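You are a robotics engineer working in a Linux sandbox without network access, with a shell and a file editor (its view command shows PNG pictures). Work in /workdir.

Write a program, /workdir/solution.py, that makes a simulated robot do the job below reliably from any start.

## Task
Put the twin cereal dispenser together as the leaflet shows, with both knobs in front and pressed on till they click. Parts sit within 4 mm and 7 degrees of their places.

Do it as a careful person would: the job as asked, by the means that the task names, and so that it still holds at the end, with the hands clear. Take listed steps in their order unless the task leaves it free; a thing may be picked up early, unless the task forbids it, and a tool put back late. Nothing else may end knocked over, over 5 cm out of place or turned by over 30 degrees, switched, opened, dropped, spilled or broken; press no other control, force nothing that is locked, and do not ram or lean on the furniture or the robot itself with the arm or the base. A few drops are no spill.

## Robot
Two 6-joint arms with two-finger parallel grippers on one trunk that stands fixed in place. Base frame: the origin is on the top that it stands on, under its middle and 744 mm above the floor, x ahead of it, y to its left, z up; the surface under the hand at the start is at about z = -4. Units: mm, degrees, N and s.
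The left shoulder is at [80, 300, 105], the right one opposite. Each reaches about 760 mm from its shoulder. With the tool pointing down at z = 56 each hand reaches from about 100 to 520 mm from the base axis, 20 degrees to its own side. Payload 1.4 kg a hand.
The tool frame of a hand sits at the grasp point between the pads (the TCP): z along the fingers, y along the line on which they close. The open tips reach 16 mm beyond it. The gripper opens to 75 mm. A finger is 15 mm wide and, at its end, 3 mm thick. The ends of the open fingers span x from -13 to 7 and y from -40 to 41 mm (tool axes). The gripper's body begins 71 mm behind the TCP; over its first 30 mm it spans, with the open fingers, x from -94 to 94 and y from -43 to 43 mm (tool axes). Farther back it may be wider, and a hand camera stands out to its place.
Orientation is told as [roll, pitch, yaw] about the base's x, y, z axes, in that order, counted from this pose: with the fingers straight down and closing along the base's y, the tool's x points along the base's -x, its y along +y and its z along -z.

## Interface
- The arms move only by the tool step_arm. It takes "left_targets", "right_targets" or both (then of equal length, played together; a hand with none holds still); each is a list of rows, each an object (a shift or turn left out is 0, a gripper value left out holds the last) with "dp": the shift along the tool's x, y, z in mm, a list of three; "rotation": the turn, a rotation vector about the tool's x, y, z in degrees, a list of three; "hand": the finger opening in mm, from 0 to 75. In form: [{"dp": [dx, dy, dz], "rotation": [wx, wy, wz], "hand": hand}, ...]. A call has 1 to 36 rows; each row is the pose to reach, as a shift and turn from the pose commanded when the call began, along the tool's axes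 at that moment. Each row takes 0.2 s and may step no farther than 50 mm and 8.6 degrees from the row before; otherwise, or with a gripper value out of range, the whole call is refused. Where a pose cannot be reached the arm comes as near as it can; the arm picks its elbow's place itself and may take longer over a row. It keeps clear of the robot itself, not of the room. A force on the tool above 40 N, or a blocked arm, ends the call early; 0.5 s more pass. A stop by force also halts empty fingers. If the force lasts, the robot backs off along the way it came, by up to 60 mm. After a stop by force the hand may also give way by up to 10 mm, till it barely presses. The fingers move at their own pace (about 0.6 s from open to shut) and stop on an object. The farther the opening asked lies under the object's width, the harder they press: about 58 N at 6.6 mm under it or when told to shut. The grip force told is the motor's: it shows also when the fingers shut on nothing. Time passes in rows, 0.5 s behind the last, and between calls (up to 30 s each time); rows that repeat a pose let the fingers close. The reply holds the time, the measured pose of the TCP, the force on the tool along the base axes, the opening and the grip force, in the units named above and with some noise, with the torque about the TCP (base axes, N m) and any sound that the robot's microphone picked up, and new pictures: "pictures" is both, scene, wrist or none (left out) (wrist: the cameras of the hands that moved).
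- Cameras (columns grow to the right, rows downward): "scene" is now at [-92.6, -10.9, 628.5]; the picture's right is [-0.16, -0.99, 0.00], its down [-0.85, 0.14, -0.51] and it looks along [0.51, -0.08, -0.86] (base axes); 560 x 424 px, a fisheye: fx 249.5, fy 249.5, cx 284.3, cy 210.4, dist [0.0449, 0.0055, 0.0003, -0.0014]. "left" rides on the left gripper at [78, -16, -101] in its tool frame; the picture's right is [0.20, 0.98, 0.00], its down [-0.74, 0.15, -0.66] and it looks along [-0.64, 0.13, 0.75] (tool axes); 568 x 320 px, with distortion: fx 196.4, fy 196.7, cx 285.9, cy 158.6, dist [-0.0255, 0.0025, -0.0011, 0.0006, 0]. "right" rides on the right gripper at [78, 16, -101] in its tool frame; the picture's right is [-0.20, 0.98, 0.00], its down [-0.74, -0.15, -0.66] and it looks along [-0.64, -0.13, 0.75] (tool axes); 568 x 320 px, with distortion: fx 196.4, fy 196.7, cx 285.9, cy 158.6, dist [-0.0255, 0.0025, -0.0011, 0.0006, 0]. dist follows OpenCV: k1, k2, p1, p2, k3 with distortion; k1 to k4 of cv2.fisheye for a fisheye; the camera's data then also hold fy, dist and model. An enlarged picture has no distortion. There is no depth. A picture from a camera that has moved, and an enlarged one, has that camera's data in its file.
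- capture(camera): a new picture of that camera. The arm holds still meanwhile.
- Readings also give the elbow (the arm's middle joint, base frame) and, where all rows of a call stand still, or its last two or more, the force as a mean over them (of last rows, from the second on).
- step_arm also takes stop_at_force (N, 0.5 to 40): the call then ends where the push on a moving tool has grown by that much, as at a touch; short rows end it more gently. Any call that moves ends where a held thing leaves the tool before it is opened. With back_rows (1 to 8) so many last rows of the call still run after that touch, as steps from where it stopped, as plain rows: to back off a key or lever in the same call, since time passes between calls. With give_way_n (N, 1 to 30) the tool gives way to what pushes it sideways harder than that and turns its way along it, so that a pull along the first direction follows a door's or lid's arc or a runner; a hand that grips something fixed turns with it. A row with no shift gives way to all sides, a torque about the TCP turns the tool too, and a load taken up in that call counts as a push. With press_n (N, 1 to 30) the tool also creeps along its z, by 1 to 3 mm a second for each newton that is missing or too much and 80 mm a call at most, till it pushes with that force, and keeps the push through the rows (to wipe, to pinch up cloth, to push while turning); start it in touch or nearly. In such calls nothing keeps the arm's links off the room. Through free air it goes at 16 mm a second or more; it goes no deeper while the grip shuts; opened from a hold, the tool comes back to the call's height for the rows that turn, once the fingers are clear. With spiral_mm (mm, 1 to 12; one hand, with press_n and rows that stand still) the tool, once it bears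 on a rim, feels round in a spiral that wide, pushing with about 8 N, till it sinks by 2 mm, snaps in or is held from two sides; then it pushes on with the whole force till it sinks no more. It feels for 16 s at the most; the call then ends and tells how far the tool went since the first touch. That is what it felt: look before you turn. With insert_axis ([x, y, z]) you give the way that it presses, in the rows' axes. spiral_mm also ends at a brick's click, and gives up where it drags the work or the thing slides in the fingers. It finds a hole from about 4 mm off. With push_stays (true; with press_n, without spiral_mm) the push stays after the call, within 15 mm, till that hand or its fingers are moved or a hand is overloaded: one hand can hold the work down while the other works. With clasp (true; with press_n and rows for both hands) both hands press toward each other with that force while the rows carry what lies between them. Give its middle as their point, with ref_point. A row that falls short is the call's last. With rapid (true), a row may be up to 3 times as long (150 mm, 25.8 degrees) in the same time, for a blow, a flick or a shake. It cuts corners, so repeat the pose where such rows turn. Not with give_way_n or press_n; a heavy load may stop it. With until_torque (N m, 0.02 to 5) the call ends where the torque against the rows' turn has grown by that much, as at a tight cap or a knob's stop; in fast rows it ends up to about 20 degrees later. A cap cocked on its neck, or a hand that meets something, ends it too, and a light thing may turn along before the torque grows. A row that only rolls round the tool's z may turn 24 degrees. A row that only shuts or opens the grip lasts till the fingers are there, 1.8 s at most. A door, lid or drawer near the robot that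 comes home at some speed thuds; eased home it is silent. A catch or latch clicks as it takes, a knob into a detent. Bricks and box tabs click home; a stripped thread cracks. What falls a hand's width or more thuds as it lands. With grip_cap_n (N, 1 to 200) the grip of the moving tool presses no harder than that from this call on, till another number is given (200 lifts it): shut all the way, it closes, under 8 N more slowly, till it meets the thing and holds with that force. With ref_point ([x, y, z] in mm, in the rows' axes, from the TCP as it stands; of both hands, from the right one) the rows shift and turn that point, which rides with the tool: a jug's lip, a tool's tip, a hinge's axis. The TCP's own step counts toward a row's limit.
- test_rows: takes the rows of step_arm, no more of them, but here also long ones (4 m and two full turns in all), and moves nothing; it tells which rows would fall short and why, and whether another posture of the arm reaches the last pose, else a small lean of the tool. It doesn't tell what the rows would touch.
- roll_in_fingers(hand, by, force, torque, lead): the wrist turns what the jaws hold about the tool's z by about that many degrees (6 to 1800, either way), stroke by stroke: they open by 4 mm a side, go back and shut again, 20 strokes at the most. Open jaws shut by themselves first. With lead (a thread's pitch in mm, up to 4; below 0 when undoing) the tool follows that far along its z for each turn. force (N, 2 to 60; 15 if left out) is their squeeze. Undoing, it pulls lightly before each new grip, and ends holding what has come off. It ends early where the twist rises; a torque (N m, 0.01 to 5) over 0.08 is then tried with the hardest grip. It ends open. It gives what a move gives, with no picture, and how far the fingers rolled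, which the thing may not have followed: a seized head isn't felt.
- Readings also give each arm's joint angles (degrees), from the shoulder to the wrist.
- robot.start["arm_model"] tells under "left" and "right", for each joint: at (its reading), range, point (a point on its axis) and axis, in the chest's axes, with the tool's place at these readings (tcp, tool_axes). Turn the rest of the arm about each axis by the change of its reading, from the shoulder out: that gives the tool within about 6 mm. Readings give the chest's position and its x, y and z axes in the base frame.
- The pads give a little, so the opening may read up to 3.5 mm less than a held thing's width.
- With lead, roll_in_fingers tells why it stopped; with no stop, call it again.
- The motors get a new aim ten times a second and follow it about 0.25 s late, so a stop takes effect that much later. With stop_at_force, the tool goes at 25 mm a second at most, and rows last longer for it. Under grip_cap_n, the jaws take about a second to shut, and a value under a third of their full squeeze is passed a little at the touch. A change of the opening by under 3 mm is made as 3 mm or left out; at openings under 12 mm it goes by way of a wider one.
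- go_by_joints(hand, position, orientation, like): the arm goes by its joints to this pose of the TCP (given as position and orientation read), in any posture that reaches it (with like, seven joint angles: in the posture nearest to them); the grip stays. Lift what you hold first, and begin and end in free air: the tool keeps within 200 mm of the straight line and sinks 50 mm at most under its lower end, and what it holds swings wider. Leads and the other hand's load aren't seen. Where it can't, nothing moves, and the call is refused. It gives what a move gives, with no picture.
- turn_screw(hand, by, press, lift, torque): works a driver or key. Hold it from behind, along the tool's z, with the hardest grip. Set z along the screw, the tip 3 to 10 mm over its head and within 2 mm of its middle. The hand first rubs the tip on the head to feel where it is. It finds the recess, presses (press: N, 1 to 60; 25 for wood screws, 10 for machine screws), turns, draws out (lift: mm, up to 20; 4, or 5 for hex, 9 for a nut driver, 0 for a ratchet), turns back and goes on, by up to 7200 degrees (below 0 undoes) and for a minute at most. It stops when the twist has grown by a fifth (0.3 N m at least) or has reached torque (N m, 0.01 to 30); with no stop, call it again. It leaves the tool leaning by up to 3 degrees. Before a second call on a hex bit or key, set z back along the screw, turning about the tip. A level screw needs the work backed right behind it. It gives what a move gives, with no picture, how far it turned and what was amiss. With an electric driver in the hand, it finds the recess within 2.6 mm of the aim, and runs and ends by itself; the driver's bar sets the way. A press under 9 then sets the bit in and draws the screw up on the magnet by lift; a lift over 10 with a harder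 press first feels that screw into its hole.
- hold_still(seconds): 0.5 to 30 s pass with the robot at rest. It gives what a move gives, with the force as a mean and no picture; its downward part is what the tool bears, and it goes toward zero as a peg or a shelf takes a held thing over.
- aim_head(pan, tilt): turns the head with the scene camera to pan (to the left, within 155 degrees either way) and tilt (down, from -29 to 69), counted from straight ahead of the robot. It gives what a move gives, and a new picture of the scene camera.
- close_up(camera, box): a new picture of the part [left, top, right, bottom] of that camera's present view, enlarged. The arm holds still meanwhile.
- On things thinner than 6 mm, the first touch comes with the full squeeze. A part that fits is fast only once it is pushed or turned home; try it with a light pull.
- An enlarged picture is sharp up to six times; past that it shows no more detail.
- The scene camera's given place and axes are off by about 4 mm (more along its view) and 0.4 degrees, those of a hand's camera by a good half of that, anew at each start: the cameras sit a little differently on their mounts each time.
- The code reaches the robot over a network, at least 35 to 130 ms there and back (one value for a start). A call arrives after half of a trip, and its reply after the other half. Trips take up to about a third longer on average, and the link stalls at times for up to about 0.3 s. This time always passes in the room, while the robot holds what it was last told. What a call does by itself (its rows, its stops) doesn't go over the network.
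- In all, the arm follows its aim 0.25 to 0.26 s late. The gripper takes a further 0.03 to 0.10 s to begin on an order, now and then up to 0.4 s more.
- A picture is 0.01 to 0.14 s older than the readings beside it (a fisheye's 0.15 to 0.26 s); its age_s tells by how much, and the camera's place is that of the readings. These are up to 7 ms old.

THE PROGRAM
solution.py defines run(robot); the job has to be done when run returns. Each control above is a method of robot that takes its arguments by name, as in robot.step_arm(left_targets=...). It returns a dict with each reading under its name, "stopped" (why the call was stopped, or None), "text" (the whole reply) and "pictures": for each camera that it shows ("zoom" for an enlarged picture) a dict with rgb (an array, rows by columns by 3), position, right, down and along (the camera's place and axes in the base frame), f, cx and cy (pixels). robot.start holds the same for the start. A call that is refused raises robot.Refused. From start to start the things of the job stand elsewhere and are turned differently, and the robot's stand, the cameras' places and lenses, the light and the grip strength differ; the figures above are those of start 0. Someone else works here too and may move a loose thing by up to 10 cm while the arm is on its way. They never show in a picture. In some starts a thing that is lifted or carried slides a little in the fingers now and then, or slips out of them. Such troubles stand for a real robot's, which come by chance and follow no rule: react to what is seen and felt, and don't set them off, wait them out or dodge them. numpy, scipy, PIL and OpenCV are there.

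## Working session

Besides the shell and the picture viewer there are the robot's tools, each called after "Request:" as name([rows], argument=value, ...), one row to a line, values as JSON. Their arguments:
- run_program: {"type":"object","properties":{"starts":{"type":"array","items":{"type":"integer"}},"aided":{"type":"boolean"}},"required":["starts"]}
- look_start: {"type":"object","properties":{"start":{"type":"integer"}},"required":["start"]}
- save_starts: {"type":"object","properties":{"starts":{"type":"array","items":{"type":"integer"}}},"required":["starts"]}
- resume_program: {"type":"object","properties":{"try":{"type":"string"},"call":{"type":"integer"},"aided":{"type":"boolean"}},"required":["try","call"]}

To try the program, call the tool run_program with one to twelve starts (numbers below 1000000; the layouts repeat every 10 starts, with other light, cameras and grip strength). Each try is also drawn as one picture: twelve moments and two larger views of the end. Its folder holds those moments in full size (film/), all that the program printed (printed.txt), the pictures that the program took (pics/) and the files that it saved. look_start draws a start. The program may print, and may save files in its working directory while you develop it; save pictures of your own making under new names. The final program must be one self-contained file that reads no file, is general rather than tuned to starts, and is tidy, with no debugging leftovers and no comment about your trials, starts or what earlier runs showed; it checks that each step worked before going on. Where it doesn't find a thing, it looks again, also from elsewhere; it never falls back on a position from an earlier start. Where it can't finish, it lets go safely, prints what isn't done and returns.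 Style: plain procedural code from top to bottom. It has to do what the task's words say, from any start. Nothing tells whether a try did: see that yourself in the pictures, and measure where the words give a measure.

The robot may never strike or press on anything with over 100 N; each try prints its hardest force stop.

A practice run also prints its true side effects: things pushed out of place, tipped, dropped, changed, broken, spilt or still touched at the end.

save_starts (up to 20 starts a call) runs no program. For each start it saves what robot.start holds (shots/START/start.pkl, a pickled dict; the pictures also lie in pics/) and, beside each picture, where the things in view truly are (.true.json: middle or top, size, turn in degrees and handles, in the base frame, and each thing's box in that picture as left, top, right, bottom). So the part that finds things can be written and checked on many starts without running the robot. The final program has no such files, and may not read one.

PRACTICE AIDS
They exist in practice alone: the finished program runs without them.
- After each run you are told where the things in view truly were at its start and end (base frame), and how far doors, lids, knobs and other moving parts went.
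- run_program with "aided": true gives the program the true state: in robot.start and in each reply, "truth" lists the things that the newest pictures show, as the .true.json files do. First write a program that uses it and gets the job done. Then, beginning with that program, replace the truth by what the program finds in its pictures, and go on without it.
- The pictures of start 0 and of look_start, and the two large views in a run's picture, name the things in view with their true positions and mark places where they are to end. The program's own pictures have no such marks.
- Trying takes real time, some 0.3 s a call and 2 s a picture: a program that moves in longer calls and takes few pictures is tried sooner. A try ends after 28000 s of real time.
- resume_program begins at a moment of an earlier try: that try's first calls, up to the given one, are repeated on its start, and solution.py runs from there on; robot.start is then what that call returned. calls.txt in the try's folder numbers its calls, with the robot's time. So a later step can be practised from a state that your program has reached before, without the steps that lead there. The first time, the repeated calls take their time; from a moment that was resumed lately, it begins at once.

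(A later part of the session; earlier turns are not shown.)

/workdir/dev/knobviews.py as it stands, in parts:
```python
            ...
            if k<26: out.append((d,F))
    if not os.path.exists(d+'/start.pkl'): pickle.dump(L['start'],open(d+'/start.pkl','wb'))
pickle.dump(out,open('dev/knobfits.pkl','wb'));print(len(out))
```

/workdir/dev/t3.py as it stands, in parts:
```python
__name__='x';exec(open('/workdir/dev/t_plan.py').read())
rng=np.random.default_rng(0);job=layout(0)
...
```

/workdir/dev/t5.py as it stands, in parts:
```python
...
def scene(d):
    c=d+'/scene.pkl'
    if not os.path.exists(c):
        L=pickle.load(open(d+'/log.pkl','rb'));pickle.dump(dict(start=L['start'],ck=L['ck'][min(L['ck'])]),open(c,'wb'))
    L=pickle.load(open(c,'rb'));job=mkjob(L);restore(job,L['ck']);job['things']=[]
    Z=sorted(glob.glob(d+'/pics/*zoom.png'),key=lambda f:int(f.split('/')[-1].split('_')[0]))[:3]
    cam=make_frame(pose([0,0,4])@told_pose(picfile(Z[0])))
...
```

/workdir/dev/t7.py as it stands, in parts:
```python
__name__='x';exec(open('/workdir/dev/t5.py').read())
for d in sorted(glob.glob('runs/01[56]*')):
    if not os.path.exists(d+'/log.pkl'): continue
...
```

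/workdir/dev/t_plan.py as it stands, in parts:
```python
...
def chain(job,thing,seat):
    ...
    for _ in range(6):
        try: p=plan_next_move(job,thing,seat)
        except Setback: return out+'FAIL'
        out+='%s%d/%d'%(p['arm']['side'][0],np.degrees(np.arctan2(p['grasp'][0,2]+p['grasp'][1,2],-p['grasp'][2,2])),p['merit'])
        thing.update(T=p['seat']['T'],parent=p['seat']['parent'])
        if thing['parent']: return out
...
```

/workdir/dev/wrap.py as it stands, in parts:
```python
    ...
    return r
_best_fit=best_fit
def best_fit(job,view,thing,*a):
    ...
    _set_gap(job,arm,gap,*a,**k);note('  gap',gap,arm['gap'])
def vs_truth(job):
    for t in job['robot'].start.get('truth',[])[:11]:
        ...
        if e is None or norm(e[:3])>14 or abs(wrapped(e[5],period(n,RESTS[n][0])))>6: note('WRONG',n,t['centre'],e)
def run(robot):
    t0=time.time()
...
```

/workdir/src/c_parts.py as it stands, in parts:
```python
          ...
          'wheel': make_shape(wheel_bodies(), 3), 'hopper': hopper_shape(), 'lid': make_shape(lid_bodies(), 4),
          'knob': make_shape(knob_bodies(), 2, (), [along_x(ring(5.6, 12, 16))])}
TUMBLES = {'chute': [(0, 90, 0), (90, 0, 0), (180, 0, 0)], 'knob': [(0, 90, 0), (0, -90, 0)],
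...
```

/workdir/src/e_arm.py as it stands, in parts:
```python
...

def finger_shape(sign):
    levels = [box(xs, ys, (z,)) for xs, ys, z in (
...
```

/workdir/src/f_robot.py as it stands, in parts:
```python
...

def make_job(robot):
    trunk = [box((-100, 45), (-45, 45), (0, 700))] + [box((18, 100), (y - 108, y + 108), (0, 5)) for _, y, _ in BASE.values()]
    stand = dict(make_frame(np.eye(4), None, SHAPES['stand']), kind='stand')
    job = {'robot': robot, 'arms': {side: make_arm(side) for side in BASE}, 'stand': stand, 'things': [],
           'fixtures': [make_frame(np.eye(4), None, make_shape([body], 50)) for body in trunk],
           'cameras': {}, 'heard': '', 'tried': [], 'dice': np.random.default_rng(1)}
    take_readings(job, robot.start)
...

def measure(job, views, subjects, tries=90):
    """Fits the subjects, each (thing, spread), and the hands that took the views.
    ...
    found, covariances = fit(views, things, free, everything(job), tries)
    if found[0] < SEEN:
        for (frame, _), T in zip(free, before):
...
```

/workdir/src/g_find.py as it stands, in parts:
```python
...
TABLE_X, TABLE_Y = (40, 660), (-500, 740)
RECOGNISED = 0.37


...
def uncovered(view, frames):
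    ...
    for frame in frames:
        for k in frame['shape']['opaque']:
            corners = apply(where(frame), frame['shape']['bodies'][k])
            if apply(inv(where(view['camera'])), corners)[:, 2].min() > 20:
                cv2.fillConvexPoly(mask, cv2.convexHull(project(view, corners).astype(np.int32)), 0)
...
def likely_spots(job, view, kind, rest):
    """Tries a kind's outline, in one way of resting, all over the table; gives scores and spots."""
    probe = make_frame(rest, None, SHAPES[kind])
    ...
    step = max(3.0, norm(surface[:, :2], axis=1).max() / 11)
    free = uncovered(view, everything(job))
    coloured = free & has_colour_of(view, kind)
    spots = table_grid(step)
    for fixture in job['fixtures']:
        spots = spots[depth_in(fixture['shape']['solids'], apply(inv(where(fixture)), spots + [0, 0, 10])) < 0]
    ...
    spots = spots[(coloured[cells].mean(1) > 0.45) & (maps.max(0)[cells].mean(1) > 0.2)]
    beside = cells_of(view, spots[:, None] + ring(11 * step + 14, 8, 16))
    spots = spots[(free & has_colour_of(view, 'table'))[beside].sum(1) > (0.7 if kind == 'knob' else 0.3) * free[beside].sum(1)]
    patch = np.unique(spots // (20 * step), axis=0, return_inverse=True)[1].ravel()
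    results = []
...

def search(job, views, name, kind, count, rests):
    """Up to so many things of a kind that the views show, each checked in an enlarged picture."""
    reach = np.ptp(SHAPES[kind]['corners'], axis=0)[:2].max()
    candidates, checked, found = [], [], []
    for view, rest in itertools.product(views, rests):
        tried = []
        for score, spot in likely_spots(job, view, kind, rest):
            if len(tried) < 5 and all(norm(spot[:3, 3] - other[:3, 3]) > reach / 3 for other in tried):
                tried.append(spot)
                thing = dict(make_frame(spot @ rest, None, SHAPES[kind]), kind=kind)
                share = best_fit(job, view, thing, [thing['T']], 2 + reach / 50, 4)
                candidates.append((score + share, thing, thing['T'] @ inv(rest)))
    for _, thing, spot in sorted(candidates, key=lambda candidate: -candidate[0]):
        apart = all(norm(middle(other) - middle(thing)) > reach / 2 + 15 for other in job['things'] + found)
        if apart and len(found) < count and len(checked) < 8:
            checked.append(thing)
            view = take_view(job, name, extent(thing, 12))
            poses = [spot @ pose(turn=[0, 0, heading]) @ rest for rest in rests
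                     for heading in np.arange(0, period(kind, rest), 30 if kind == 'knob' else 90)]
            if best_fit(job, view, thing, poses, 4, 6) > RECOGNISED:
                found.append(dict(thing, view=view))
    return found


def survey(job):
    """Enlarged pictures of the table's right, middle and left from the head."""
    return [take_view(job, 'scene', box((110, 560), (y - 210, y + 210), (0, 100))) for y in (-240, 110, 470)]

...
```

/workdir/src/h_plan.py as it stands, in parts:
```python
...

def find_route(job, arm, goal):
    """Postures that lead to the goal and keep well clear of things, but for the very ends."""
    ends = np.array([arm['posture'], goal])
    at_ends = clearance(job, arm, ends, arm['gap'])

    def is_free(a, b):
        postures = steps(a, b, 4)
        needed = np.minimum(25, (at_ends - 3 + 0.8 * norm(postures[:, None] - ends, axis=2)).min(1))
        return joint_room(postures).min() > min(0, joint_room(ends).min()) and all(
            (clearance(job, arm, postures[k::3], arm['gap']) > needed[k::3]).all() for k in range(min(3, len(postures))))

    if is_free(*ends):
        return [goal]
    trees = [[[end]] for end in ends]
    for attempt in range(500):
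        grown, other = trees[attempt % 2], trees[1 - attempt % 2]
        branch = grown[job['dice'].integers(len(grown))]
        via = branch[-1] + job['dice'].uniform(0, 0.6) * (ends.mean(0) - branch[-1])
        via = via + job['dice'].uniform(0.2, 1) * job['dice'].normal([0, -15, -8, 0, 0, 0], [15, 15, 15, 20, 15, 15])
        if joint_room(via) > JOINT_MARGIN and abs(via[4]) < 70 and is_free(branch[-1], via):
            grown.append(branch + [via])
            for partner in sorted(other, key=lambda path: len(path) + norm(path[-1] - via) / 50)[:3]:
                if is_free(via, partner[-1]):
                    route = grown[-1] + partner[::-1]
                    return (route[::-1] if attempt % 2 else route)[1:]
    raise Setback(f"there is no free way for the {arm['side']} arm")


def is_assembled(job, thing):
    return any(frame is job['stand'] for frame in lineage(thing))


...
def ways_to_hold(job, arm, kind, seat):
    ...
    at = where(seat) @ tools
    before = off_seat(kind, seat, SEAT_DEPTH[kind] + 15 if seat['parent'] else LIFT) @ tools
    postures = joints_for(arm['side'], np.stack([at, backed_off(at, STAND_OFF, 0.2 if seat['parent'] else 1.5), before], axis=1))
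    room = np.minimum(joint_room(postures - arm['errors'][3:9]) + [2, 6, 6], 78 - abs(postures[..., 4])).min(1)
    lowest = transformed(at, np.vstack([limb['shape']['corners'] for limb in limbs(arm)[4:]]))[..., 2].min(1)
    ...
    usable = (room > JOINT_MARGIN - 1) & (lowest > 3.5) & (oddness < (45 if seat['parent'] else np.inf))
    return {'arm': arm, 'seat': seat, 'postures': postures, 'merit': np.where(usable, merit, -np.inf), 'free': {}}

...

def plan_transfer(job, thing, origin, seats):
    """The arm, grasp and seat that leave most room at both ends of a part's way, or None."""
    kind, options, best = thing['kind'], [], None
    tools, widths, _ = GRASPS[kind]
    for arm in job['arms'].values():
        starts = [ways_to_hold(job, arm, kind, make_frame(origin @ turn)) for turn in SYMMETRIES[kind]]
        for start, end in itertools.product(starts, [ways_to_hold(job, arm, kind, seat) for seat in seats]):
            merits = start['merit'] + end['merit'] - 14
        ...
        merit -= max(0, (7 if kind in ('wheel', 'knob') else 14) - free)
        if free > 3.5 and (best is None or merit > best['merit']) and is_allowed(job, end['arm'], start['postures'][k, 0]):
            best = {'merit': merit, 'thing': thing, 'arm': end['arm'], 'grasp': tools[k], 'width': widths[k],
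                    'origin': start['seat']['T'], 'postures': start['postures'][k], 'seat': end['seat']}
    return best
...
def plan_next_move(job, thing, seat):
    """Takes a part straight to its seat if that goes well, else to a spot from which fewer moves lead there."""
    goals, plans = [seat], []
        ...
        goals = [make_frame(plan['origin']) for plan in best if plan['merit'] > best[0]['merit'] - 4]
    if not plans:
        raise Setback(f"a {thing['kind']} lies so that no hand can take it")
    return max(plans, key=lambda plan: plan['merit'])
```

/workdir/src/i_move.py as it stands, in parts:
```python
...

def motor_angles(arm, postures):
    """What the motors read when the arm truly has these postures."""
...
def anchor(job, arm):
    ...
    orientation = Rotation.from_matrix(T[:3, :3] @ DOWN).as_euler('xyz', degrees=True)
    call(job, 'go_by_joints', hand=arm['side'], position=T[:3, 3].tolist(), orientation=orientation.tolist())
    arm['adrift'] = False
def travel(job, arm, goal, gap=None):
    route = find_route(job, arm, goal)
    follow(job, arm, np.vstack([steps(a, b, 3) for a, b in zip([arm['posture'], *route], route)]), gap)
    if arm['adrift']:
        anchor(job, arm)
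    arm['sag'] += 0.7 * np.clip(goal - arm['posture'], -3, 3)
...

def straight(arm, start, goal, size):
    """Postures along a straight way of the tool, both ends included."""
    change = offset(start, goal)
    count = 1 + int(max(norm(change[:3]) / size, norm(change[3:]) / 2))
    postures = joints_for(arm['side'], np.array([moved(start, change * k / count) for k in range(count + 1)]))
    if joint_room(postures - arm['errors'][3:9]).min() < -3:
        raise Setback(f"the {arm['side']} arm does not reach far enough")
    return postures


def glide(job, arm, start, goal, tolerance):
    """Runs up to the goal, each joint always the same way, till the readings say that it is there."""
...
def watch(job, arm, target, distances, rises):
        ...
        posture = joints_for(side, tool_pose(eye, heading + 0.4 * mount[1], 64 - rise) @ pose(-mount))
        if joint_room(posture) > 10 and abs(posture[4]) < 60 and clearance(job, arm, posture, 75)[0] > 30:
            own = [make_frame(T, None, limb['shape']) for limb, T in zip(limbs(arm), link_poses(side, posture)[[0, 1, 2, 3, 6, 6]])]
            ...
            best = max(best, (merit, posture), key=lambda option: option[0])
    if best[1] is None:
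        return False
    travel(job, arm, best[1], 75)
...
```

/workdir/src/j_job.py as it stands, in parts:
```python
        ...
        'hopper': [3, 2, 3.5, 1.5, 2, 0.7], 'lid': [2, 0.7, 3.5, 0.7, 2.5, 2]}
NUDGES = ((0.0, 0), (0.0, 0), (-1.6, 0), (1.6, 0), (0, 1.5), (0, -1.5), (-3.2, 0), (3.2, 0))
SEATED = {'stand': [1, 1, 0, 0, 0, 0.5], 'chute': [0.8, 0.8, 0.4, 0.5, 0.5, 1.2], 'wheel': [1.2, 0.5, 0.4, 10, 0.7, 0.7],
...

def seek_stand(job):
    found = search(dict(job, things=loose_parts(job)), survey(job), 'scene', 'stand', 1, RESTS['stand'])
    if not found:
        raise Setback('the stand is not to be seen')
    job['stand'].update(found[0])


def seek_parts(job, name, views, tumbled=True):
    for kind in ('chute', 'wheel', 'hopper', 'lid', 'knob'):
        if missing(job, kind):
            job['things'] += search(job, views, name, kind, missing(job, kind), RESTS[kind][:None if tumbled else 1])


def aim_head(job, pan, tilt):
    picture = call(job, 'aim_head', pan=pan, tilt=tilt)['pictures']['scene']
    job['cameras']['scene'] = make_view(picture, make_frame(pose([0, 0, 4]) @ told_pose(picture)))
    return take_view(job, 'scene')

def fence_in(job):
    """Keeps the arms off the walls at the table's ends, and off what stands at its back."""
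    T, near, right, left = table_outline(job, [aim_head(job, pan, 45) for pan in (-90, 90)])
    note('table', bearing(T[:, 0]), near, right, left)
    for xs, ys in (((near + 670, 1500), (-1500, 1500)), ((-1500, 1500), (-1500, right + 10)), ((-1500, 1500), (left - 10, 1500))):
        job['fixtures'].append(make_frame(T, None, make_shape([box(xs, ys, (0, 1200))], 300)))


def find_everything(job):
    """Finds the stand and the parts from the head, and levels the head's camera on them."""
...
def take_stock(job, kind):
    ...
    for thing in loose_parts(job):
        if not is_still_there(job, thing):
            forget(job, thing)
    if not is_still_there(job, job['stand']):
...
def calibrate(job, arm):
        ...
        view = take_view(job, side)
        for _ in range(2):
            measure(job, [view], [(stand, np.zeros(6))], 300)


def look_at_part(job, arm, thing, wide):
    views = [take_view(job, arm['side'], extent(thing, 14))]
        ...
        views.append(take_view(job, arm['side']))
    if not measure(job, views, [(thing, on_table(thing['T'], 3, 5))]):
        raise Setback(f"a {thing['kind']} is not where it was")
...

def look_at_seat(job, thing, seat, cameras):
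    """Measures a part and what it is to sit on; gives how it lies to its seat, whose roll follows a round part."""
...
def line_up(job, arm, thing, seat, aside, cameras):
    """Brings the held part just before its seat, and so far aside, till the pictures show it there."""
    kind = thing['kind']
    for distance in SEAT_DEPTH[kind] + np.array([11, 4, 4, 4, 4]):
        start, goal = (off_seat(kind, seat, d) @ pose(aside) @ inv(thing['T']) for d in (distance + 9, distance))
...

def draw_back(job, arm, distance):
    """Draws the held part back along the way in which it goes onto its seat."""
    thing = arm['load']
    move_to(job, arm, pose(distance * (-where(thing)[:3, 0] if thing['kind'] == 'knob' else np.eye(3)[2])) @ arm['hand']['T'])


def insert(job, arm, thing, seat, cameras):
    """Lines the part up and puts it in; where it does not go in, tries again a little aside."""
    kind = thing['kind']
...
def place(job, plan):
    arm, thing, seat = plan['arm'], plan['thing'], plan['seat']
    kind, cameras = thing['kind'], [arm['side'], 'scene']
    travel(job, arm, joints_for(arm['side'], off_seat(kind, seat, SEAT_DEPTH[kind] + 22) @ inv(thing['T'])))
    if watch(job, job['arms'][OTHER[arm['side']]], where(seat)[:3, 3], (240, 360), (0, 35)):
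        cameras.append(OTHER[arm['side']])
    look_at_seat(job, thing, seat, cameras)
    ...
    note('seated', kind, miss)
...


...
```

```bash
cd /workdir && cat > /tmp/e.py <<'E'
import sys;sys.path.insert(0,'tools')
from ed import *
# ---- finding
sub('g_find.py',"RECOGNISED = 0.37\n","RECOGNISED, CERTAIN = 0.35, 0.52\n")
sub('g_find.py',"""        for k in frame['shape']['opaque']:
            corners = apply(where(frame), frame['shape']['bodies'][k])
""","""        for body in frame['shape']['bodies']:
            corners = apply(where(frame), body)
""")
redef('g_find.py','on_table','''
def on_table(T, shift, turn, rise=0):
    """The spread of a thing that slides and turns on the table, in its own axes."""
    return np.kron(np.eye(2), T[:3, :3].T) @ np.diag([shift, shift, rise, 0, 0, turn])
''')
redef('g_find.py','best_fit','''
def best_fit(job, view, thing, poses, *spread):
    """Leaves the thing where a fit from one of the poses finds most of its edges; gives that share."""
    results = []
    for T in poses:
        thing['T'] = T
        found, _ = fit([view], [thing], [(thing, on_table(T, *spread))], everything(job), 150 if thing['kind'] == 'stand' else 40)
        results.append((found[0], thing['T']))
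    share, thing['T'] = max(results, key=lambda result: result[0])
    return share


def is_apart(thing, others, distance):
    return all(norm(middle(other) - middle(thing)) > distance for other in others)
''')
redef('g_find.py','search','''
def search(job, views, name, kind, count, rests):
    """Up to so many things of a kind that the views show, each checked in an enlarged picture."""
    reach = np.ptp(SHAPES[kind]['corners'], axis=0)[:2].max()
    candidates, checked, found = [], [], []
    for view, rest in itertools.product(views, rests):
        tried = []
        for score, spot in likely_spots(job, view, kind, rest):
            if len(tried) < 5 and all(norm(spot[:3, 3] - other[:3, 3]) > min(reach / 3, 28) for other in tried):
                tried.append(spot)
                thing = make_thing(kind, spot @ rest)
                share = best_fit(job, view, thing, [thing['T']], 2 + reach / 50, 4)
                thing['doubt'] = 0.06 * sum(norm(middle(thing) - point) < 15 for point in job['doubtful'])
                candidates.append((score + share - thing['doubt'], thing, thing['T'] @ inv(rest)))
    for _, thing, spot in sorted(candidates, key=lambda candidate: -candidate[0]):
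        certain = [other for other in checked if other['share'] - other['doubt'] > CERTAIN]
        if len(certain) < count and len(checked) < 8 and is_apart(thing, job['things'] + certain, reach / 2 + 15) and is_apart(thing, checked, 6):
            thing['view'] = take_view(job, name, extent(thing, 12))
            poses = [spot @ pose(turn=[0, 0, heading]) @ rest for rest in rests
                     for heading in np.arange(0, period(kind, rest), 30 if kind == 'knob' else 90)]
            thing['share'] = best_fit(job, thing['view'], thing, poses, *((7, 2, 8) if kind == 'stand' else (4, 6)))
            checked.append(thing)
    for thing in sorted(checked, key=lambda thing: thing['doubt'] - thing['share']):
        if thing['share'] > RECOGNISED and is_apart(thing, found, reach / 2 + 15):
            found.append(thing)
    return found[:count]
''')
sub('f_robot.py',"def make_job(robot):","""def make_thing(kind, T, parent=None):
    return dict(make_frame(T, parent, SHAPES[kind]), kind=kind)


def make_job(robot):""")
sub('f_robot.py',"""    stand = dict(make_frame(np.eye(4), None, SHAPES['stand']), kind='stand')
""","")
sub('f_robot.py',"'stand': stand,","'stand': make_thing('stand', np.eye(4)),")
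sub('f_robot.py',"'tried': [], ","'tried': [], 'doubtful': [], ")
sub('f_robot.py',"def measure(job, views, subjects, tries=90):","def measure(job, views, subjects, tries=90, enough=SEEN):")
sub('f_robot.py',"if found[0] < SEEN:","if found[0] < enough:")
# ---- planning
redef('h_plan.py','find_route','''
def find_route(job, arm, goal):
    """Postures that lead to the goal and, but for the very ends, keep as clear of things as can be; or None."""
    ends = np.array([arm['posture'], goal])
    at_ends, least_room = clearance(job, arm, ends, arm['gap']), min(0, joint_room(ends).min() - 1)

    def is_free(a, b, margin):
        postures = steps(a, b, margin / 6)
        needed = np.minimum(margin, (at_ends - 3 + margin / 30 * norm(postures[:, None] - ends, axis=2)).min(1))
        return joint_room(postures).min() > least_room and all(
            (clearance(job, arm, postures[k::3], arm['gap']) > needed[k::3]).all() for k in range(min(3, len(postures))))

    trees = [[[end]] for end in ends]
    for margin, attempt in itertools.product((25, 18, 12, 8), range(300)):
        if attempt == 0 and is_free(*ends, margin):
            return [goal]
        grown, other = trees[attempt % 2], trees[1 - attempt % 2]
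        branch = grown[job['dice'].integers(len(grown))]
        via = job['dice'].uniform(0, 0.8) * (ends.mean(0) - branch[-1]) + job['dice'].normal([0, -15, -8, 0, 0, 0], 16)
        via = branch[-1] + job['dice'].uniform(0.1, 1) * via
        if joint_room(via) > JOINT_MARGIN and abs(via[4]) < 70 and is_free(branch[-1], via, margin):
            grown.append(branch + [via])
            for partner in sorted(other, key=lambda path: len(path) + norm(path[-1] - via) / 20)[:3]:
                if is_free(via, partner[-1], margin):
                    route = (grown[-1] + partner[::-1])[::-1 if attempt % 2 else 1]
                    for k in range(len(route) - 2, 0, -1):
                        if is_free(route[k - 1], route[k + 1], margin):
                            del route[k]
                    return route[1:]
    return None
''')
sub('h_plan.py',"SEAT_DEPTH[kind] + 15 if seat['parent']","SEAT_DEPTH[kind] + 20 if seat['parent']")
sub('h_plan.py',"joint_room(postures - arm['errors'][3:9]) + [2, 6, 6]","joint_room(motor_angles(arm, postures, 1)) + [2, 6, 6]")
sub('h_plan.py',"""'grasp': tools[k], 'width': widths[k],
                    'origin'""","""'grasp': k,
                    'origin'""")
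sub('h_plan.py',"    tools, widths, _ = GRASPS[kind]\n","")
sub('h_plan.py',"and is_allowed(job, end['arm'], start['postures'][k, 0]):","and is_allowed_at(job, start, k) and is_allowed_at(job, end, k):")
sub('h_plan.py',"'free': {}}","'free': {}, 'allowed': {}}")
sub('h_plan.py',"def plan_transfer(","""def is_allowed_at(job, end, k):
    if k not in end['allowed']:
        end['allowed'][k] = is_allowed(job, end['arm'], end['postures'][k, 0])
    return end['allowed'][k]


def plan_transfer(""")
sub('h_plan.py',"""    if not plans:
        raise Setback(f"a {thing['kind']} lies so that no hand can take it")
    return max(plans, key=lambda plan: plan['merit'])
""","""    return max(plans, key=lambda plan: plan['merit'], default=None)


def spot_for_load(job, arm):
    \"\"\"A free spot on which the hand can put its load down, at best so that it can go on from there to a seat.\"\"\"
    thing, options = arm['load'], []
    for spot in free_spots(job, thing):
        end, k = ways_to_hold(job, arm, thing['kind'], spot), thing['grasp']
        if np.isfinite(end['merit'][k]) and free_room(job, thing, end, k) > 3.5 and is_allowed_at(job, end, k):
            onward = plan_transfer(job, thing, spot['T'], free_seats(job, thing['kind'])[:1])
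            options.append((end['merit'][k] + (onward['merit'] if onward else -20), spot['T']))
        if len(options) > 15:
            break
    if not options:
        raise Setback(f"there is no room to put the {thing['kind']} down")
    return max(options, key=lambda option: option[0])[1]
""")
# ---- moving
redef('i_move.py','motor_angles','')
sub('e_arm.py',"def finger_shape(sign):",'''def motor_angles(arm, postures, rounds=5):
    """What the motors read when the arm truly has these postures."""
    angles = postures
    for _ in range(rounds):
        angles = angles + postures - joints_for(arm['side'], true_pose(arm['side'], arm['errors'], angles))
    return angles


def finger_shape(sign):''')
sub('i_move.py',"""    route = find_route(job, arm, goal)
""","""    route = find_route(job, arm, goal)
    if route is None:
        raise Setback(f"there is no free way for the {arm['side']} arm")
""")
redef('i_move.py','straight','''
def straight(arm, start, goal, size):
    """Postures along a straight way of the tool, both ends included, as far as it is within reach."""
    change = offset(start, goal)
    count = 1 + int(max(norm(change[:3]) / size, norm(change[3:]) / 2))
    postures = joints_for(arm['side'], np.array([moved(start, change * k / count) for k in range(count + 1)]))
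    postures = postures[joint_room(motor_angles(arm, postures, 1)) > -2]
    if len(postures) < 2:
        raise Setback(f"the {arm['side']} arm does not reach far enough")
    return postures
''')
sub('i_move.py',"if joint_room(posture) > 10 and abs(posture[4]) < 60 and","if joint_room(posture) > 10 and abs(posture[4]) < 60 and abs(posture[0] - heading) < 80 and")
sub('i_move.py',"    if best[1] is None:\n","    if best[1] is None or find_route(job, arm, best[1]) is None:\n")
# ---- job
redef('j_job.py','seek_stand','''
def seek_stand(job):
    """Finds the stand; gives how far above the table it seems to be."""
    found = search(dict(job, things=loose_parts(job)), survey(job), 'scene', 'stand', 1, RESTS['stand'])
    if not found:
        raise Setback('the stand is not to be seen')
    job['stand'].update(found[0], T=pose([0, 0, -found[0]['T'][2, 3]]) @ found[0]['T'])
    return found[0]['T'][2, 3]
''')
sub('j_job.py',"pose([0, 0, 4]) @ told_pose","pose([0, 0, 8]) @ told_pose")
redef('j_job.py','find_everything','''
def find_everything(job, pan):
    """Finds the stand and the parts from the head, and levels the head's camera on them."""
    head, job['things'] = aim_head(job, pan, 55)['camera'], []
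    head['T'] = pose([0, 0, -seek_stand(job)]) @ head['T']
    job['things'].append(job['stand'])
    seek_parts(job, 'scene', survey(job), False)
    free = [(head, [0, 0, 3, 0.4, 0.4, 0.4])] + [(thing, [4, 4, 0, 0, 0, 2]) for thing in job['things']]
    for _ in range(4):
        fit([thing['view'] for thing in job['things']], job['things'], free, everything(job), 0)
''')
sub('j_job.py',"""        for _ in range(2):
            measure(job, [view], [(stand, np.zeros(6))], 300)
""","""        if not sum(measure(job, [view], [(stand, np.zeros(6))], tries, 0.38) for tries in (300, 400)):
            raise Setback('the stand is not where it was')
""")
sub('j_job.py',"def look_at_part(",'''def get_ready(job):
    """Raises the hands, finds the things and tunes both arms to what the head sees."""
    fence_in(job)
    for arm in job['arms'].values():
        move_to(job, arm, tool_pose(arm['hand']['T'][:3, 3] + [0, 0, 110], 0, 30), 15)
    for pan in (10, 0, 20, 5):
        try:
            park_both(job)
            find_everything(job, pan)
            vs_truth(job)
            for arm in job['arms'].values():
                calibrate(job, arm)
                park(job, arm)
            return
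        except Setback as setback:
            note('SETBACK', setback)
            print(f'Looking again: {setback}.')
    raise Setback('the stand could not be made out')


def look_at_part(''')
sub('j_job.py',"""    for arm in job['arms'].values():
        park(job, arm)
    for thing in loose_parts(job):""","""    park_both(job)
    for thing in loose_parts(job):""")
sub('i_move.py',"def straight(",'''def park_both(job):
    for arm in sorted(job['arms'].values(), key=lambda arm: job['dice'].random()):
        park(job, arm)


def straight(''')
redef('j_job.py','look_at_part','''
def look_at_part(job, arm, thing, from_afar):
    views = [take_view(job, arm['side'], extent(thing, 14))]
    if from_afar and 'dist' not in views[0]:
        views.append(take_view(job, arm['side']))
    if not measure(job, views, [(thing, on_table(thing['T'], 3, 5))], enough=0.24 if from_afar else SEEN):
        raise Setback(f"a {thing['kind']} is not where it was")
''')
redef('j_job.py','pick','''
def grip(job, arm, thing, grasp):
    """Takes the open fingers round the part, looking on the way, and shuts them."""
    for start, end in ((STAND_OFF, 25), (25, 0), (12, 0), (12, 0)):
        look_at_part(job, arm, thing, start == STAND_OFF)
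        tool = where(thing) @ grasp
        if norm(offset(tool, arm['hand']['T'])[:3]) < 2:
            break
        glide(job, arm, backed_off(tool, start), backed_off(tool, end), 3 if end else 1.3)
    set_gap(job, arm, 0)
    if not has_hold_of(arm, thing):
        raise Setback(f"the fingers did not get hold of the {thing['kind']}")
    arm['load'] = thing
    thing.update(parent=arm['hand'], T=inv(moved(grasp, offset(tool, arm['hand']['T']) * [1, 0, 1, 0, 1, 0])))


def look_at_load(job, arm):
    thing = arm['load']
    view = take_view(job, arm['side'], extent(thing, 10))
    if not any(measure(job, [view], [(thing, doubt * np.array(HELD[thing['kind']]))]) for doubt in (1, 2.5)):
        raise Setback(f"the {thing['kind']} is not to be seen in the hand")


def pick(job, plan):
    arm, thing = plan['arm'], plan['thing']
    grasp, width, _ = (column[plan['grasp']] for column in GRASPS[thing['kind']])
    thing.update(T=plan['origin'], grasp=plan['grasp'], width=width)
    travel(job, arm, plan['postures'][1], width + 17)
    try:
        grip(job, arm, thing, grasp)
    except Setback:
        distrust(job, thing)
        set_gap(job, arm, width + 17)
        move_to(job, arm, backed_off(arm['hand']['T'], 30))
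        raise
    move_to(job, arm, pose([0, 0, LIFT]) @ arm['hand']['T'])
    look_at_load(job, arm)
''')
sub('j_job.py',"def seek_stand(",'''def distrust(job, thing):
    """Has a thing sought anew, with a bias against the place where it seemed to be."""
    thing['distrusted'] = True
    job['doubtful'].append(middle(thing))


def seek_stand(''')
sub('j_job.py',"        if not is_still_there(job, thing):\n            forget","        if thing.get('distrusted') or not is_still_there(job, thing):\n            forget")
sub('j_job.py',"""    if not measure(job, [take_view(job, arm['side'])], [(thing, HELD[thing['kind']])]):
        raise Setback(f"the {thing['kind']} is not in the hand")
    glide""","""    measure(job, [take_view(job, arm['side'])], [(thing, HELD[thing['kind']])])
    glide""")
sub('j_job.py',"""    note('plan', kind, plan['arm']['side'], plan['merit'], np.degrees(np.arccos(-plan['grasp'][2, 2])),""","""    if plan is None:
        distrust(job, thing)
        raise Setback(f'a {kind} lies so that no hand can take it')
    note('plan', kind, plan['arm']['side'], plan['merit'], np.degrees(np.arccos(-GRASPS[kind][0][plan['grasp']][2, 2])),""")
redef('j_job.py','free_hand','''
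def free_hand(job, arm):
    """Puts down what the hand still holds; if that has slipped out, draws the hand away from it."""
    thing = arm['load']
    if thing is not None and has_hold_of(arm, thing):
        put_down(job, arm, spot_for_load(job, arm))
    elif thing is not None:
        forget(job, thing)
        arm['load'], away = None, backed_off(arm['hand']['T'], 30)
        if clearance(job, arm, joints_for(arm['side'], away), 12)[0] > 10:
            set_gap(job, arm, arm['gap'] + 12)
            move_to(job, arm, away)
''')
sub('j_job.py',"""        fence_in(job)
        find_everything(job)
        vs_truth(job)
        for arm in job['arms'].values():
            calibrate(job, arm)
            park(job, arm)
""","        get_ready(job)\n")
E
python3 /tmp/e.py && cat > dev/t10.py <<'E'
__name__='x';exec(open('/workdir/dev/t5.py').read())
_w=open('dev/wrap.py').read();exec(_w[_w.index('def vs_truth'):_w.index('def run(')])
def note(*a): print(*a)
def fake(d,job):
    Z=[picfile(f) for f in sorted(glob.glob(d+'/pics/*zoom.png'),key=lambda f:int(f.split('/')[-1].split('_')[0]))[:14]]
    def take_view(job,name,points=None):
        cam=job['cameras']['scene']['camera'];job['n']=job.get('n',0)+1
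        def ok(p):
            v=dict(p,camera=cam,size=np.array(p['rgb'].shape[1::-1]));c=points.mean(0);return in_picture(v,project(v,c+.6*(points-c))).mean()+p['f']*1e-5
        return make_view(max(Z,key=ok),cam)
    def aim_head(job,pan,tilt):
        job['cameras']['scene']=make_view(Z[0],make_frame(pose([0,0,8])@told_pose(Z[0])));return job['cameras']['scene']
    return take_view,aim_head,lambda job:[make_view(p,job['cameras']['scene']['camera']) for p in Z[:3]]
for d in sorted(sum((glob.glob('runs/'+a) for a in sys.argv[1:]),[])):
    if not os.path.exists(d+'/log.pkl'): continue
    job,V,G=scene(d);take_view,aim_head,survey=fake(d,job);t0=time.time()
    find_everything(job,10);print(d[-4:],job['n'],round(time.time()-t0),' '.join('%s%.2f'%(t['kind'][0],t['share']) for t in job['things']));vs_truth(job)
E
(python3 dev/t10.py '015*' '016_start101' > /tmp/o1 &  python3 dev/t10.py '016_start10[2-9]' > /tmp/o2; wait; cat /tmp/o1 /tmp/o2)
```

```text
art1 26 31 s0.69 c0.60 c0.58 w0.68 w0.67 h0.51 h0.49 l0.65 l0.50 k0.67 k0.48
art2 16 33 s0.78 c0.63 c0.62 w0.69 w0.58 h0.66 h0.54 l0.56 l0.56 k0.44 k0.35
WRONG wheel [154.0, -149.0, 18.0] [  -2.81   -1.69    0.00   -0.00   -0.00 -179.76]
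art3 22 28 s0.70 c0.58 c0.57 w0.69 w0.62 h0.52 h0.48 l0.55 l0.55 k0.44 k0.40
t101 22 29 s0.75 c0.63 c0.62 w0.66 w0.66 h0.58 h0.54 l0.50 l0.49 k0.63 k0.46
t102 16 32 s0.75 c0.63 c0.62 w0.67 w0.63 h0.67 h0.58 l0.57 l0.54 k0.38 k0.35
t104 22 33 s0.78 c0.62 c0.60 w0.64 w0.63 h0.55 h0.50 l0.65 l0.57 k0.56 k0.43
t106 28 30 s0.68 c0.59 c0.59 w0.64 w0.63 h0.63 h0.52 l0.56 l0.50 k0.36 k0.36
WRONG lid [524.0, 464.0, 7.0] [ 11.92   8.88   0.00   0.00   0.00  90.09]
WRONG knob [381.0, 493.0, 6.0] [-345.72   46.75    0.00    0.00    0.00    3.83]
t107 27 31 s0.72 c0.60 c0.59 w0.69 w0.68 h0.53 h0.51 l0.54 l0.52 k0.44 k0.42
t108 26 29 s0.77 c0.61 c0.60 w0.69 w0.66 h0.53 h0.52 l0.52 l0.50 k0.46 k0.39
WRONG knob [425.0, 466.0, 14.0] [  12.65   -2.08    0.00   -0.00   -0.00 -179.17]
```

```bash
cd /workdir && cat > dev/t11.py <<'E'
__name__='x';exec(open('/workdir/dev/t5.py').read())
ims=[];D=[]
for d in sorted(glob.glob('runs/01[56]*')):
    if not os.path.exists(d+'/log.pkl'): continue
    job,V,G=scene(d);ck=pickle.load(open(d+'/scene.pkl','rb'))['ck'];cam=make_frame(ck['cams']['scene'])
    Z=[picfile(f) for f in sorted(glob.glob(d+'/pics/*zoom.png'),key=lambda f:int(f.split('/')[-1].split('_')[0]))[:26]]
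    Z=[p for p in Z if norm(np.array(p['position'])-Z[0]['position'])<2]
    for g in G:
        if g['kind']!='knob': continue
        p=max(Z,key=lambda p:in_picture(dict(p,size=np.array(p['rgb'].shape[1::-1])),project(dict(p,camera=cam),extent(g,0))).mean()+p['f']*1e-5)
        v=make_view(p,cam);job['things']=[];s=best_fit(job,v,g,[pose([x,y,0])@g['T'] for x in(-8,0,8) for y in (-5,5)],4,4);T=g['T']
        s2=best_fit(job,v,g,[T@pose(turn=[0,0,180])],2,3);g['T']=T
        im=draw(v,[],s=1);c=project(v,middle(g));r=40*v['f']/norm(middle(g)-cam['T'][:3,3])
        im=cv2.resize(cv2.getRectSubPix(im,(int(2*r),int(2*r)),tuple(c)),(170,170),interpolation=cv2.INTER_AREA);cv2.putText(im,'%.2f %.2f %d'%(s,s2,v['f']),(3,165),0,.45,(0,0,255));ims.append(im)
mont(ims,'v/a.png',6)
K=pickle.load(open('dev/knobfits.pkl','rb'));o=[]
for d,F in K:
    job=mkjob(dict(start=pickle.load(open(d+'/start.pkl','rb'))));t=F['after']['things'][F['subjects'][0][0]]
    if t['parent'] is not None: continue
    V=unpack(job,F);t=job['things'][F['subjects'][0][0]];T=t['T']
    o.append('%.2f/%.2f'%(best_fit(job,V[0],t,[T],2,3),best_fit(job,V[0],t,[T@pose(turn=[0,0,180])],2,3)))
print(*o)
E
python3 dev/t11.py
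```

```text
0.41/0.39 0.47/0.45 0.52/0.51 0.47/0.47 0.53/0.49 0.54/0.48 0.45/0.44 0.48/0.46 0.54/0.50 0.53/0.52 0.51/0.50 0.50/0.46 0.49/0.29 0.51/0.32 0.55/0.39 0.45/0.38 0.47/0.41 0.50/0.46 0.48/0.48 0.51/0.49 0.52/0.45 0.58/0.57 0.53/0.50 0.52/0.45 0.50/0.42 0.56/0.47 0.51/0.34 0.55/0.33 0.49/0.49 0.49/0.47 0.49/0.43 0.51/0.51 0.52/0.50 0.47/0.43 0.45/0.44 0.46/0.44 0.52/0.46
```

View /workdir/v/a.png

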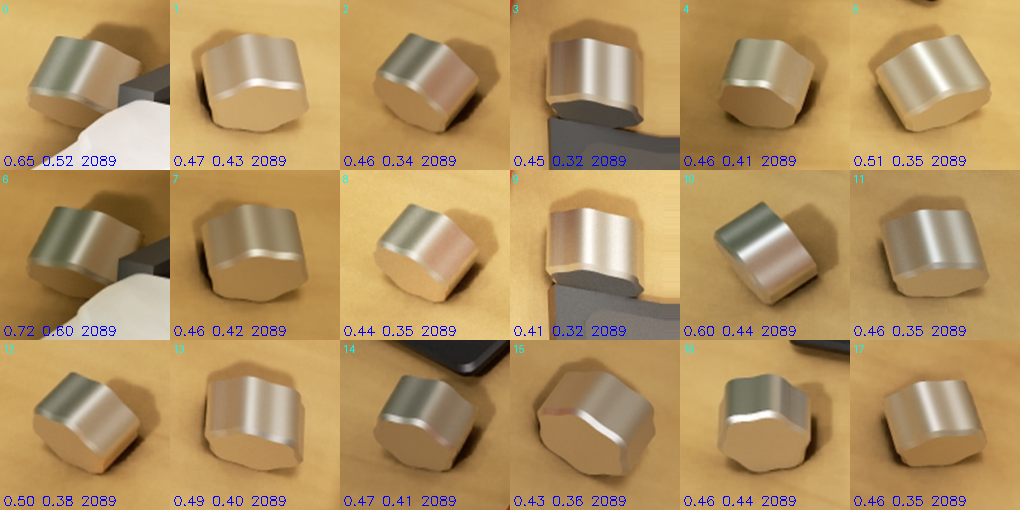

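```bash
cd /workdir && cat > /tmp/e.py <<'E'
import sys;sys.path.insert(0,'tools')
from ed import *
redef('j_job.py','look_at_seat','''
def views_of_seat(job, thing, seat, cameras):
    mouth = apply(off_seat(thing['kind'], seat, SEAT_DEPTH[thing['kind']]), box(*[(-55, 55)] * 3))
    return [take_view(job, name, np.vstack([mouth, extent(thing, 6)])) for name in cameras]


def holders_of(seat):
    return [(holder, SEATED[holder['kind']]) for holder in lineage(seat['parent'])]


def look_at_seat(job, thing, seat, cameras):
    """Measures a held part and what it is to sit on; gives how it lies to its seat, whose roll follows a round part."""
    views, spread = views_of_seat(job, thing, seat, cameras), np.array(HELD[thing['kind']])
    if not any(measure(job, views, [(thing, doubt * spread)] + holders_of(seat)) for doubt in (1, 2.5)):
        raise Setback(f"the {thing['kind']} is not to be seen at its seat")
    if thing['kind'] in ROUND:
        seat['T'] = seat['T'] @ pose(turn=[offset(where(seat), where(thing))[3], 0, 0])
    return offset(where(seat), where(thing))


def check_seat(job, thing, seat, cameras):
    """Takes a part that was let go as seated, unless the pictures show it askew or not at all."""
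    kind, views, fits = thing['kind'], views_of_seat(job, thing, seat, cameras), []
    thing.update(T=seat['T'], parent=seat['parent'])
    measure(job, views, holders_of(seat)[::-1] + [(thing, SEATED[kind])])
    for change in [np.zeros(6), *job['dice'].normal([0, 0, 4, 0, 0, 0], 4.5, (8, 6))]:
        thing['T'] = moved(seat['T'], change)
        for spread in ([4] * 6, [2] * 6) if fits else (SEATED[kind],):
            found, _ = fit(views, [thing], [(thing, spread)], everything(job), 60)
        fits.append((found[0] - (0.06 if fits else 0), offset(seat['T'], thing['T'])))
    share, miss = max(fits, key=lambda result: result[0])
    note('seated', kind, miss, fits[0][0], max(f[0] for f in fits[1:]))
    if share < SEEN or norm(miss[:3]) > 4 or norm(miss[4 if kind in ROUND else 3:]) > 3.5:
        thing.update(T=moved(where(seat), miss), parent=None)
        raise Setback(f'the {kind} does not sit in its place')
    thing['T'] = moved(seat['T'], miss * ([1, 0, 0, 1, 0, 0] if kind in ROUND else [1, 1, 0, 0, 0, 1]))
''')
sub('j_job.py',"""    miss = look_at_seat(job, thing, seat, cameras)
    note('seated', kind, miss)
    thing['T'] = moved(seat['T'], miss * ([1, 0, 0, 1, 0, 0] if kind in ('wheel', 'knob') else [1, 1, 0, 0, 0, 1]))
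""","""    check_seat(job, thing, seat, cameras)
""")
sub('j_job.py',"NUDGES = ","ROUND = ('wheel', 'knob')\nNUDGES = ")
sub('j_job.py',"""        put_down(job, arm, spot_for_load(job, arm))
""","""        put_down(job, arm, spot_for_load(job, arm))
        forget(job, thing)
""")
E
python3 /tmp/e.py; cat > dev/t12.py <<'E'
exec(open('/workdir/tools/dv.py').read())
def note(*a): print(*[('%.2f'%x if isinstance(x,float) else x.round(1) if isinstance(x,np.ndarray) else x) for x in a],end=' ')
np.set_printoptions(precision=1)
for r in sys.argv[1:]:
    d='runs/'+r;L=pickle.load(open(d+'/log.pkl','rb'))
    for l in open(d+'/notes.txt'):
        if ' seated ' not in l: continue
        n=int(l.split()[0]);F=[f for f in L['fits'] if f['n']==n][0];job=mkjob(L);V=unpack(job,F,'before');t=job['things'][F['subjects'][0][0]]
        views_of_seat=lambda *a:V
        attach(t,None);seat=min(free_seats(job,t['kind']),key=lambda s:norm(where(s)[:3,3]-t['T'][:3,3]));t0=time.time()
        try: check_seat(job,t,seat,0);print(round(time.time()-t0))
        except Setback: print('ASKEW')
E
(python3 dev/t12.py 016_start106 > /tmp/o1 &  python3 dev/t12.py 016_start104 016_start101 > /tmp/o2; wait; cat /tmp/o1 /tmp/o2)
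```

```text
seated chute [-0.1  0.5  0.1 -0.1  0.2  0.0] 0.60 0.54 4
seated chute [-0.2  1.0 -0.1 -0.2  0.2 -0.3] 0.47 0.41 5
seated wheel [  0.9   0.7   0.3 -10.6  -0.2   0.0] 0.51 0.46 8
seated wheel [ 0.4 -0.5  0.1 11.0  0.4  0.3] 0.62 0.56 3
seated knob [-1.1 -0.4 -0.3 -3.5 -0.1  0.0] 0.48 0.42 4
seated knob [-1.0 -0.1  0.3  1.1 -0.1 -0.5] 0.46 0.40 6
seated hopper [ 9.4  1.9 -2.1  0.2  7.2  0.2] 0.24 0.44 ASKEW
seated hopper [ 5.6 -0.3  3.6  0.8  8.6 -0.6] 0.21 0.38 ASKEW
seated lid [ 1.6  0.9 -1.8  0.1  2.1 -0.9] 0.40 0.35 4
seated lid [-0.2 -0.6  1.0  0.1 -0.0 -0.5] 0.67 0.61 12
seated chute [-0.0  0.2  0.6 -0.3  0.1 -0.3] 0.63 0.58 4
seated chute [-0.3  0.5  0.3  0.1  0.4 -0.2] 0.57 0.51 4
seated wheel [-0.2  0.7  0.0 -0.7 -0.1 -0.0] 0.68 0.62 7
seated wheel [ 0.4 -0.5  0.3  6.8  0.1  0.2] 0.65 0.59 4
seated knob [-0.7  0.1  0.1  0.6  0.1 -0.3] 0.51 0.45 4
seated knob [-0.6 -0.1 -0.1  0.8 -0.6 -0.7] 0.42 0.38 7
seated hopper [-0.0  0.3  0.2  0.6  0.0  0.0] 0.68 0.62 7
seated hopper [ 0.3  0.1 -0.5  0.6  0.6 -0.1] 0.64 0.58 5
seated lid [ 0.9  0.7  0.7  0.2  0.2 -0.1] 0.56 0.51 5
seated lid [-0.8  0.5  0.7  0.2 -0.2  0.3] 0.55 0.49 13
seated chute [-0.3  0.3  0.7 -0.2  0.3 -0.2] 0.61 0.55 3
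seated chute [-0.1  0.4  0.1  0.2  0.5  0.2] 0.55 0.49 3
seated wheel [ 1.4  0.7  0.0  0.4  0.0  0.1] 0.52 0.46 2
seated wheel [ 0.6  0.4  0.0  4.2  0.1  0.2] 0.64 0.58 2
seated knob [-1.0  0.0  0.0  4.0  0.4  0.3] 0.49 0.43 3
seated knob [-1.0 -0.1 -0.1 -5.5  0.2 -0.8] 0.40 0.34 3
seated hopper [-0.1  0.4  0.6  0.5  0.3  0.4] 0.65 0.59 4
seated hopper [ 0.2 -0.0 -0.0  0.4 -0.4 -0.1] 0.65 0.59 4
seated lid [ 0.1  0.2  0.6 -0.0  0.1 -0.1] 0.54 0.49 3
seated lid [-0.4  0.6  1.3 -0.0 -0.5 -0.1] 0.71 0.65 3
```

```bash
cd /workdir && cat > /tmp/e.py <<'E'
import sys;sys.path.insert(0,'tools')
from ed import *
sub('j_job.py',"4.5, (8, 6))]","4.5, (5, 6))]")
sub('j_job.py',"""    if share < SEEN or norm(miss[:3]) > 4 or norm(miss[4 if kind in ROUND else 3:]) > 3.5:
""","""    in_place = share > SEEN and norm(miss[:3]) < 4 and norm(miss[4 if kind in ROUND else 3:]) < 3.5
    if not ('snap' in job['heard'] if kind == 'knob' else in_place):
""")
sub('c_parts.py',"[along_x(ring(5.6, 12, 16))])}","[along_x(ring(5.6, 12, 16))] * 2)}")
sub('g_find.py',"if thing['share'] > RECOGNISED and","if thing['share'] - thing['doubt'] / 2 > RECOGNISED and")
sub('g_find.py',"""    free = uncovered(view, everything(job))
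    coloured = free & has_colour_of(view, kind)
    spots = table_grid(step)
""","""    level, stand, spots = round(surface[:, 2].min()), job['stand'], table_grid(step)
    free = uncovered(view, [frame for frame in everything(job) if frame is not stand or not level])
    coloured = free & has_colour_of(view, kind)
    if level:
        spots = spots[depth_in(stand['shape']['solids'], apply(inv(stand['T']), spots + [0, 0, 6])) > 0]
""")
sub('g_find.py',"""    beside = cells_of(view, spots[:, None] + ring(11 * step + 14, 8, 16))
    spots = spots[(free & has_colour_of(view, 'table'))[beside].sum(1) > (0.7 if kind == 'knob' else 0.3) * free[beside].sum(1)]
""","""    if not level:
        beside = cells_of(view, spots[:, None] + ring(11 * step + 14, 8, 16))
        spots = spots[(free & has_colour_of(view, 'table'))[beside].sum(1) > (0.6 if kind == 'knob' else 0.3) * free[beside].sum(1)]
""")
sub('g_find.py',"all over the table; gives","all over the table or the stand; gives")
sub('c_parts.py',"HOLES = ","SHELVES = (12.0, 113.0)\nHOLES = ")
redef('j_job.py','seek_parts','''
def seek_parts(job, name, views, tumbled=True):
    for kind in ('chute', 'wheel', 'hopper', 'lid', 'knob'):
        if missing(job, kind):
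            job['things'] += search(job, views, name, kind, missing(job, kind), RESTS[kind][:None if tumbled else 1],
                                    (0, *SHELVES) if kind in job['dropped'] else (0,))
''')
sub('g_find.py',"def search(job, views, name, kind, count, rests):","def search(job, views, name, kind, count, rests, levels=(0,)):")
sub('g_find.py',"""    for view, rest in itertools.product(views, rests):
        tried = []
        for score, spot in likely_spots(job, view, kind, rest):
            if len(tried) < 5 and""","""    for view, rest, level in itertools.product(views, rests, levels):
        tried, raised = [], pose([0, 0, level]) @ rest
        for score, spot in likely_spots(job, view, kind, raised):
            if len(tried) < (2 if level else 5) and""")
sub('g_find.py',"make_thing(kind, spot @ rest)","make_thing(kind, spot @ raised)")
sub('f_robot.py',"'doubtful': [], ","'doubtful': [], 'dropped': [], ")
redef('j_job.py','free_hand','''
def free_hand(job, arm):
    """Puts down what the hand still holds; if that has slipped out, draws the hand away from it."""
    thing = arm['load']
    if thing is None:
        return
    if has_hold_of(arm, thing):
        put_down(job, arm, spot_for_load(job, arm))
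        forget(job, thing)
        return
    arm['load'], away = None, backed_off(arm['hand']['T'], 30)
    attach(thing, None)
    job['dropped'].append(thing['kind'])
    seats = [seat for seat in free_seats(job, thing['kind']) if norm(offset(where(seat), thing['T'])[:2]) < 25]
    if not seats:
        forget(job, thing)
    if clearance(job, arm, joints_for(arm['side'], away), 12, thing)[0] > 10:
        set_gap(job, arm, arm['gap'] + 12)
        move_to(job, arm, away)
    for seat in seats:
        park_both(job)
        check_seat(job, thing, seat, cameras_on(job, arm, seat))
''')
sub('j_job.py',"""    kind, cameras = thing['kind'], [arm['side'], 'scene']
""","""    kind = thing['kind']
""")
sub('j_job.py',"""    if watch(job, job['arms'][OTHER[arm['side']]], where(seat)[:3, 3], (240, 360), (0, 35)):
        cameras.append(OTHER[arm['side']])
""","""    cameras = [arm['side']] + cameras_on(job, job['arms'][OTHER[arm['side']]], seat)
""")
sub('j_job.py',"def views_of_seat(",'''def cameras_on(job, arm, seat):
    """Brings a free hand's camera to bear on a seat, if it can; gives the cameras that look at it."""
    watching = any(watch(job, arm, where(seat)[:3, 3], (240, far), (0, 35)) for far in (360, 480))
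    note('watching', watching, arm['posture'].round())
    return ['scene', arm['side']] if watching else ['scene']


def views_of_seat(''')
sub('j_job.py',"""    move_to(job, arm, pose([0, 0, LIFT]) @ arm['hand']['T'])
    look_at_load""","""    draw_back(job, arm, LIFT)
    look_at_load""")
redef('j_job.py','draw_back','')
sub('j_job.py',"def pick(",'''def draw_back(job, arm, distance):
    """Lifts the held part, or draws it to the front if it is a knob up at its shaft."""
    T = where(arm['load'])
    way = -T[:3, 0] if arm['load']['kind'] == 'knob' and T[2, 3] > SHELVES[1] + 21 else np.eye(3)[2]
    move_to(job, arm, pose(distance * way) @ arm['hand']['T'])


def pick(''')
E
python3 /tmp/e.py; tools/mk.sh dev/m0.py; python3 - <<'E'
s=open('/workdir/dev/t_plan.py').read()
s=s.replace("        try: p=plan_next_move(job,thing,seat)\n        except Setback: return out+'FAIL'\n","        p=plan_next_move(job,thing,seat)\n        if p is None: return out+'FAIL'\n        p['grasp']=GRASPS[thing['kind']][0][p['grasp']]\n")
open('/workdir/dev/t_plan.py','w').write(s)
E
timeout 550 python3 dev/t_plan.py; python3 -m pyflakes --version
```

```text
0 C l25/7 l27/6 W l25/8 l27/7 K l45/7 l45/7 H l45/8 l55/5 L l21/7 r60/6 0s
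1 C l14/0 l25/7 W l45/0 l29/6 K l45/6 r45/7 H l45/8 r52/6 L l21/8 r60/6 0s
2 C l25/8 r25/-4 W l25/8 l29/6 K l45/7 r-10/0>l45/7 H l45/8 r57/5 L l21/8 r58/6 9s
3 C l25/8 l10/2>l25/8 W l29/5 r40/5 K l45/8 r45/7 H l45/8 r55/6 L l21/8 r62/1 4s
4 C l22/8 r27/7 W l27/7 r32/6 K l45/6 r-14/2>r45/7 H l45/8 r47/7 L l21/8 r60/7 7s
5 C r47/1>l25/8 r27/7 W r7/1>l25/7 r35/6 K l45/6 r22/4 H l47/7 r50/7 L l21/7 r62/1 6s
6 C l25/8 l25/7 W l25/8 l29/7 K l45/7 r-27/1>l45/8 H l45/8 l62/4 L l21/7 r60/4 8s
7 C l-14/2>l14/6 r35/6 W l25/8 l27/5 K l45/7 r35/2 H l45/8 l47/3 L l21/7 r60/7 4s
8 C l32/7 l25/0 W l40/1 l27/0 K l45/8 r10/3>r45/7 H l45/8 r59/5 L l21/7 r58/-4 7s
9 C l-7/0>l25/7 l27/6 W l20/7 l25/7 K l45/7 r37/0 H l45/8 l52/5 L l47/8 l21/8 4s
python3.13: No module named pyflakes
```

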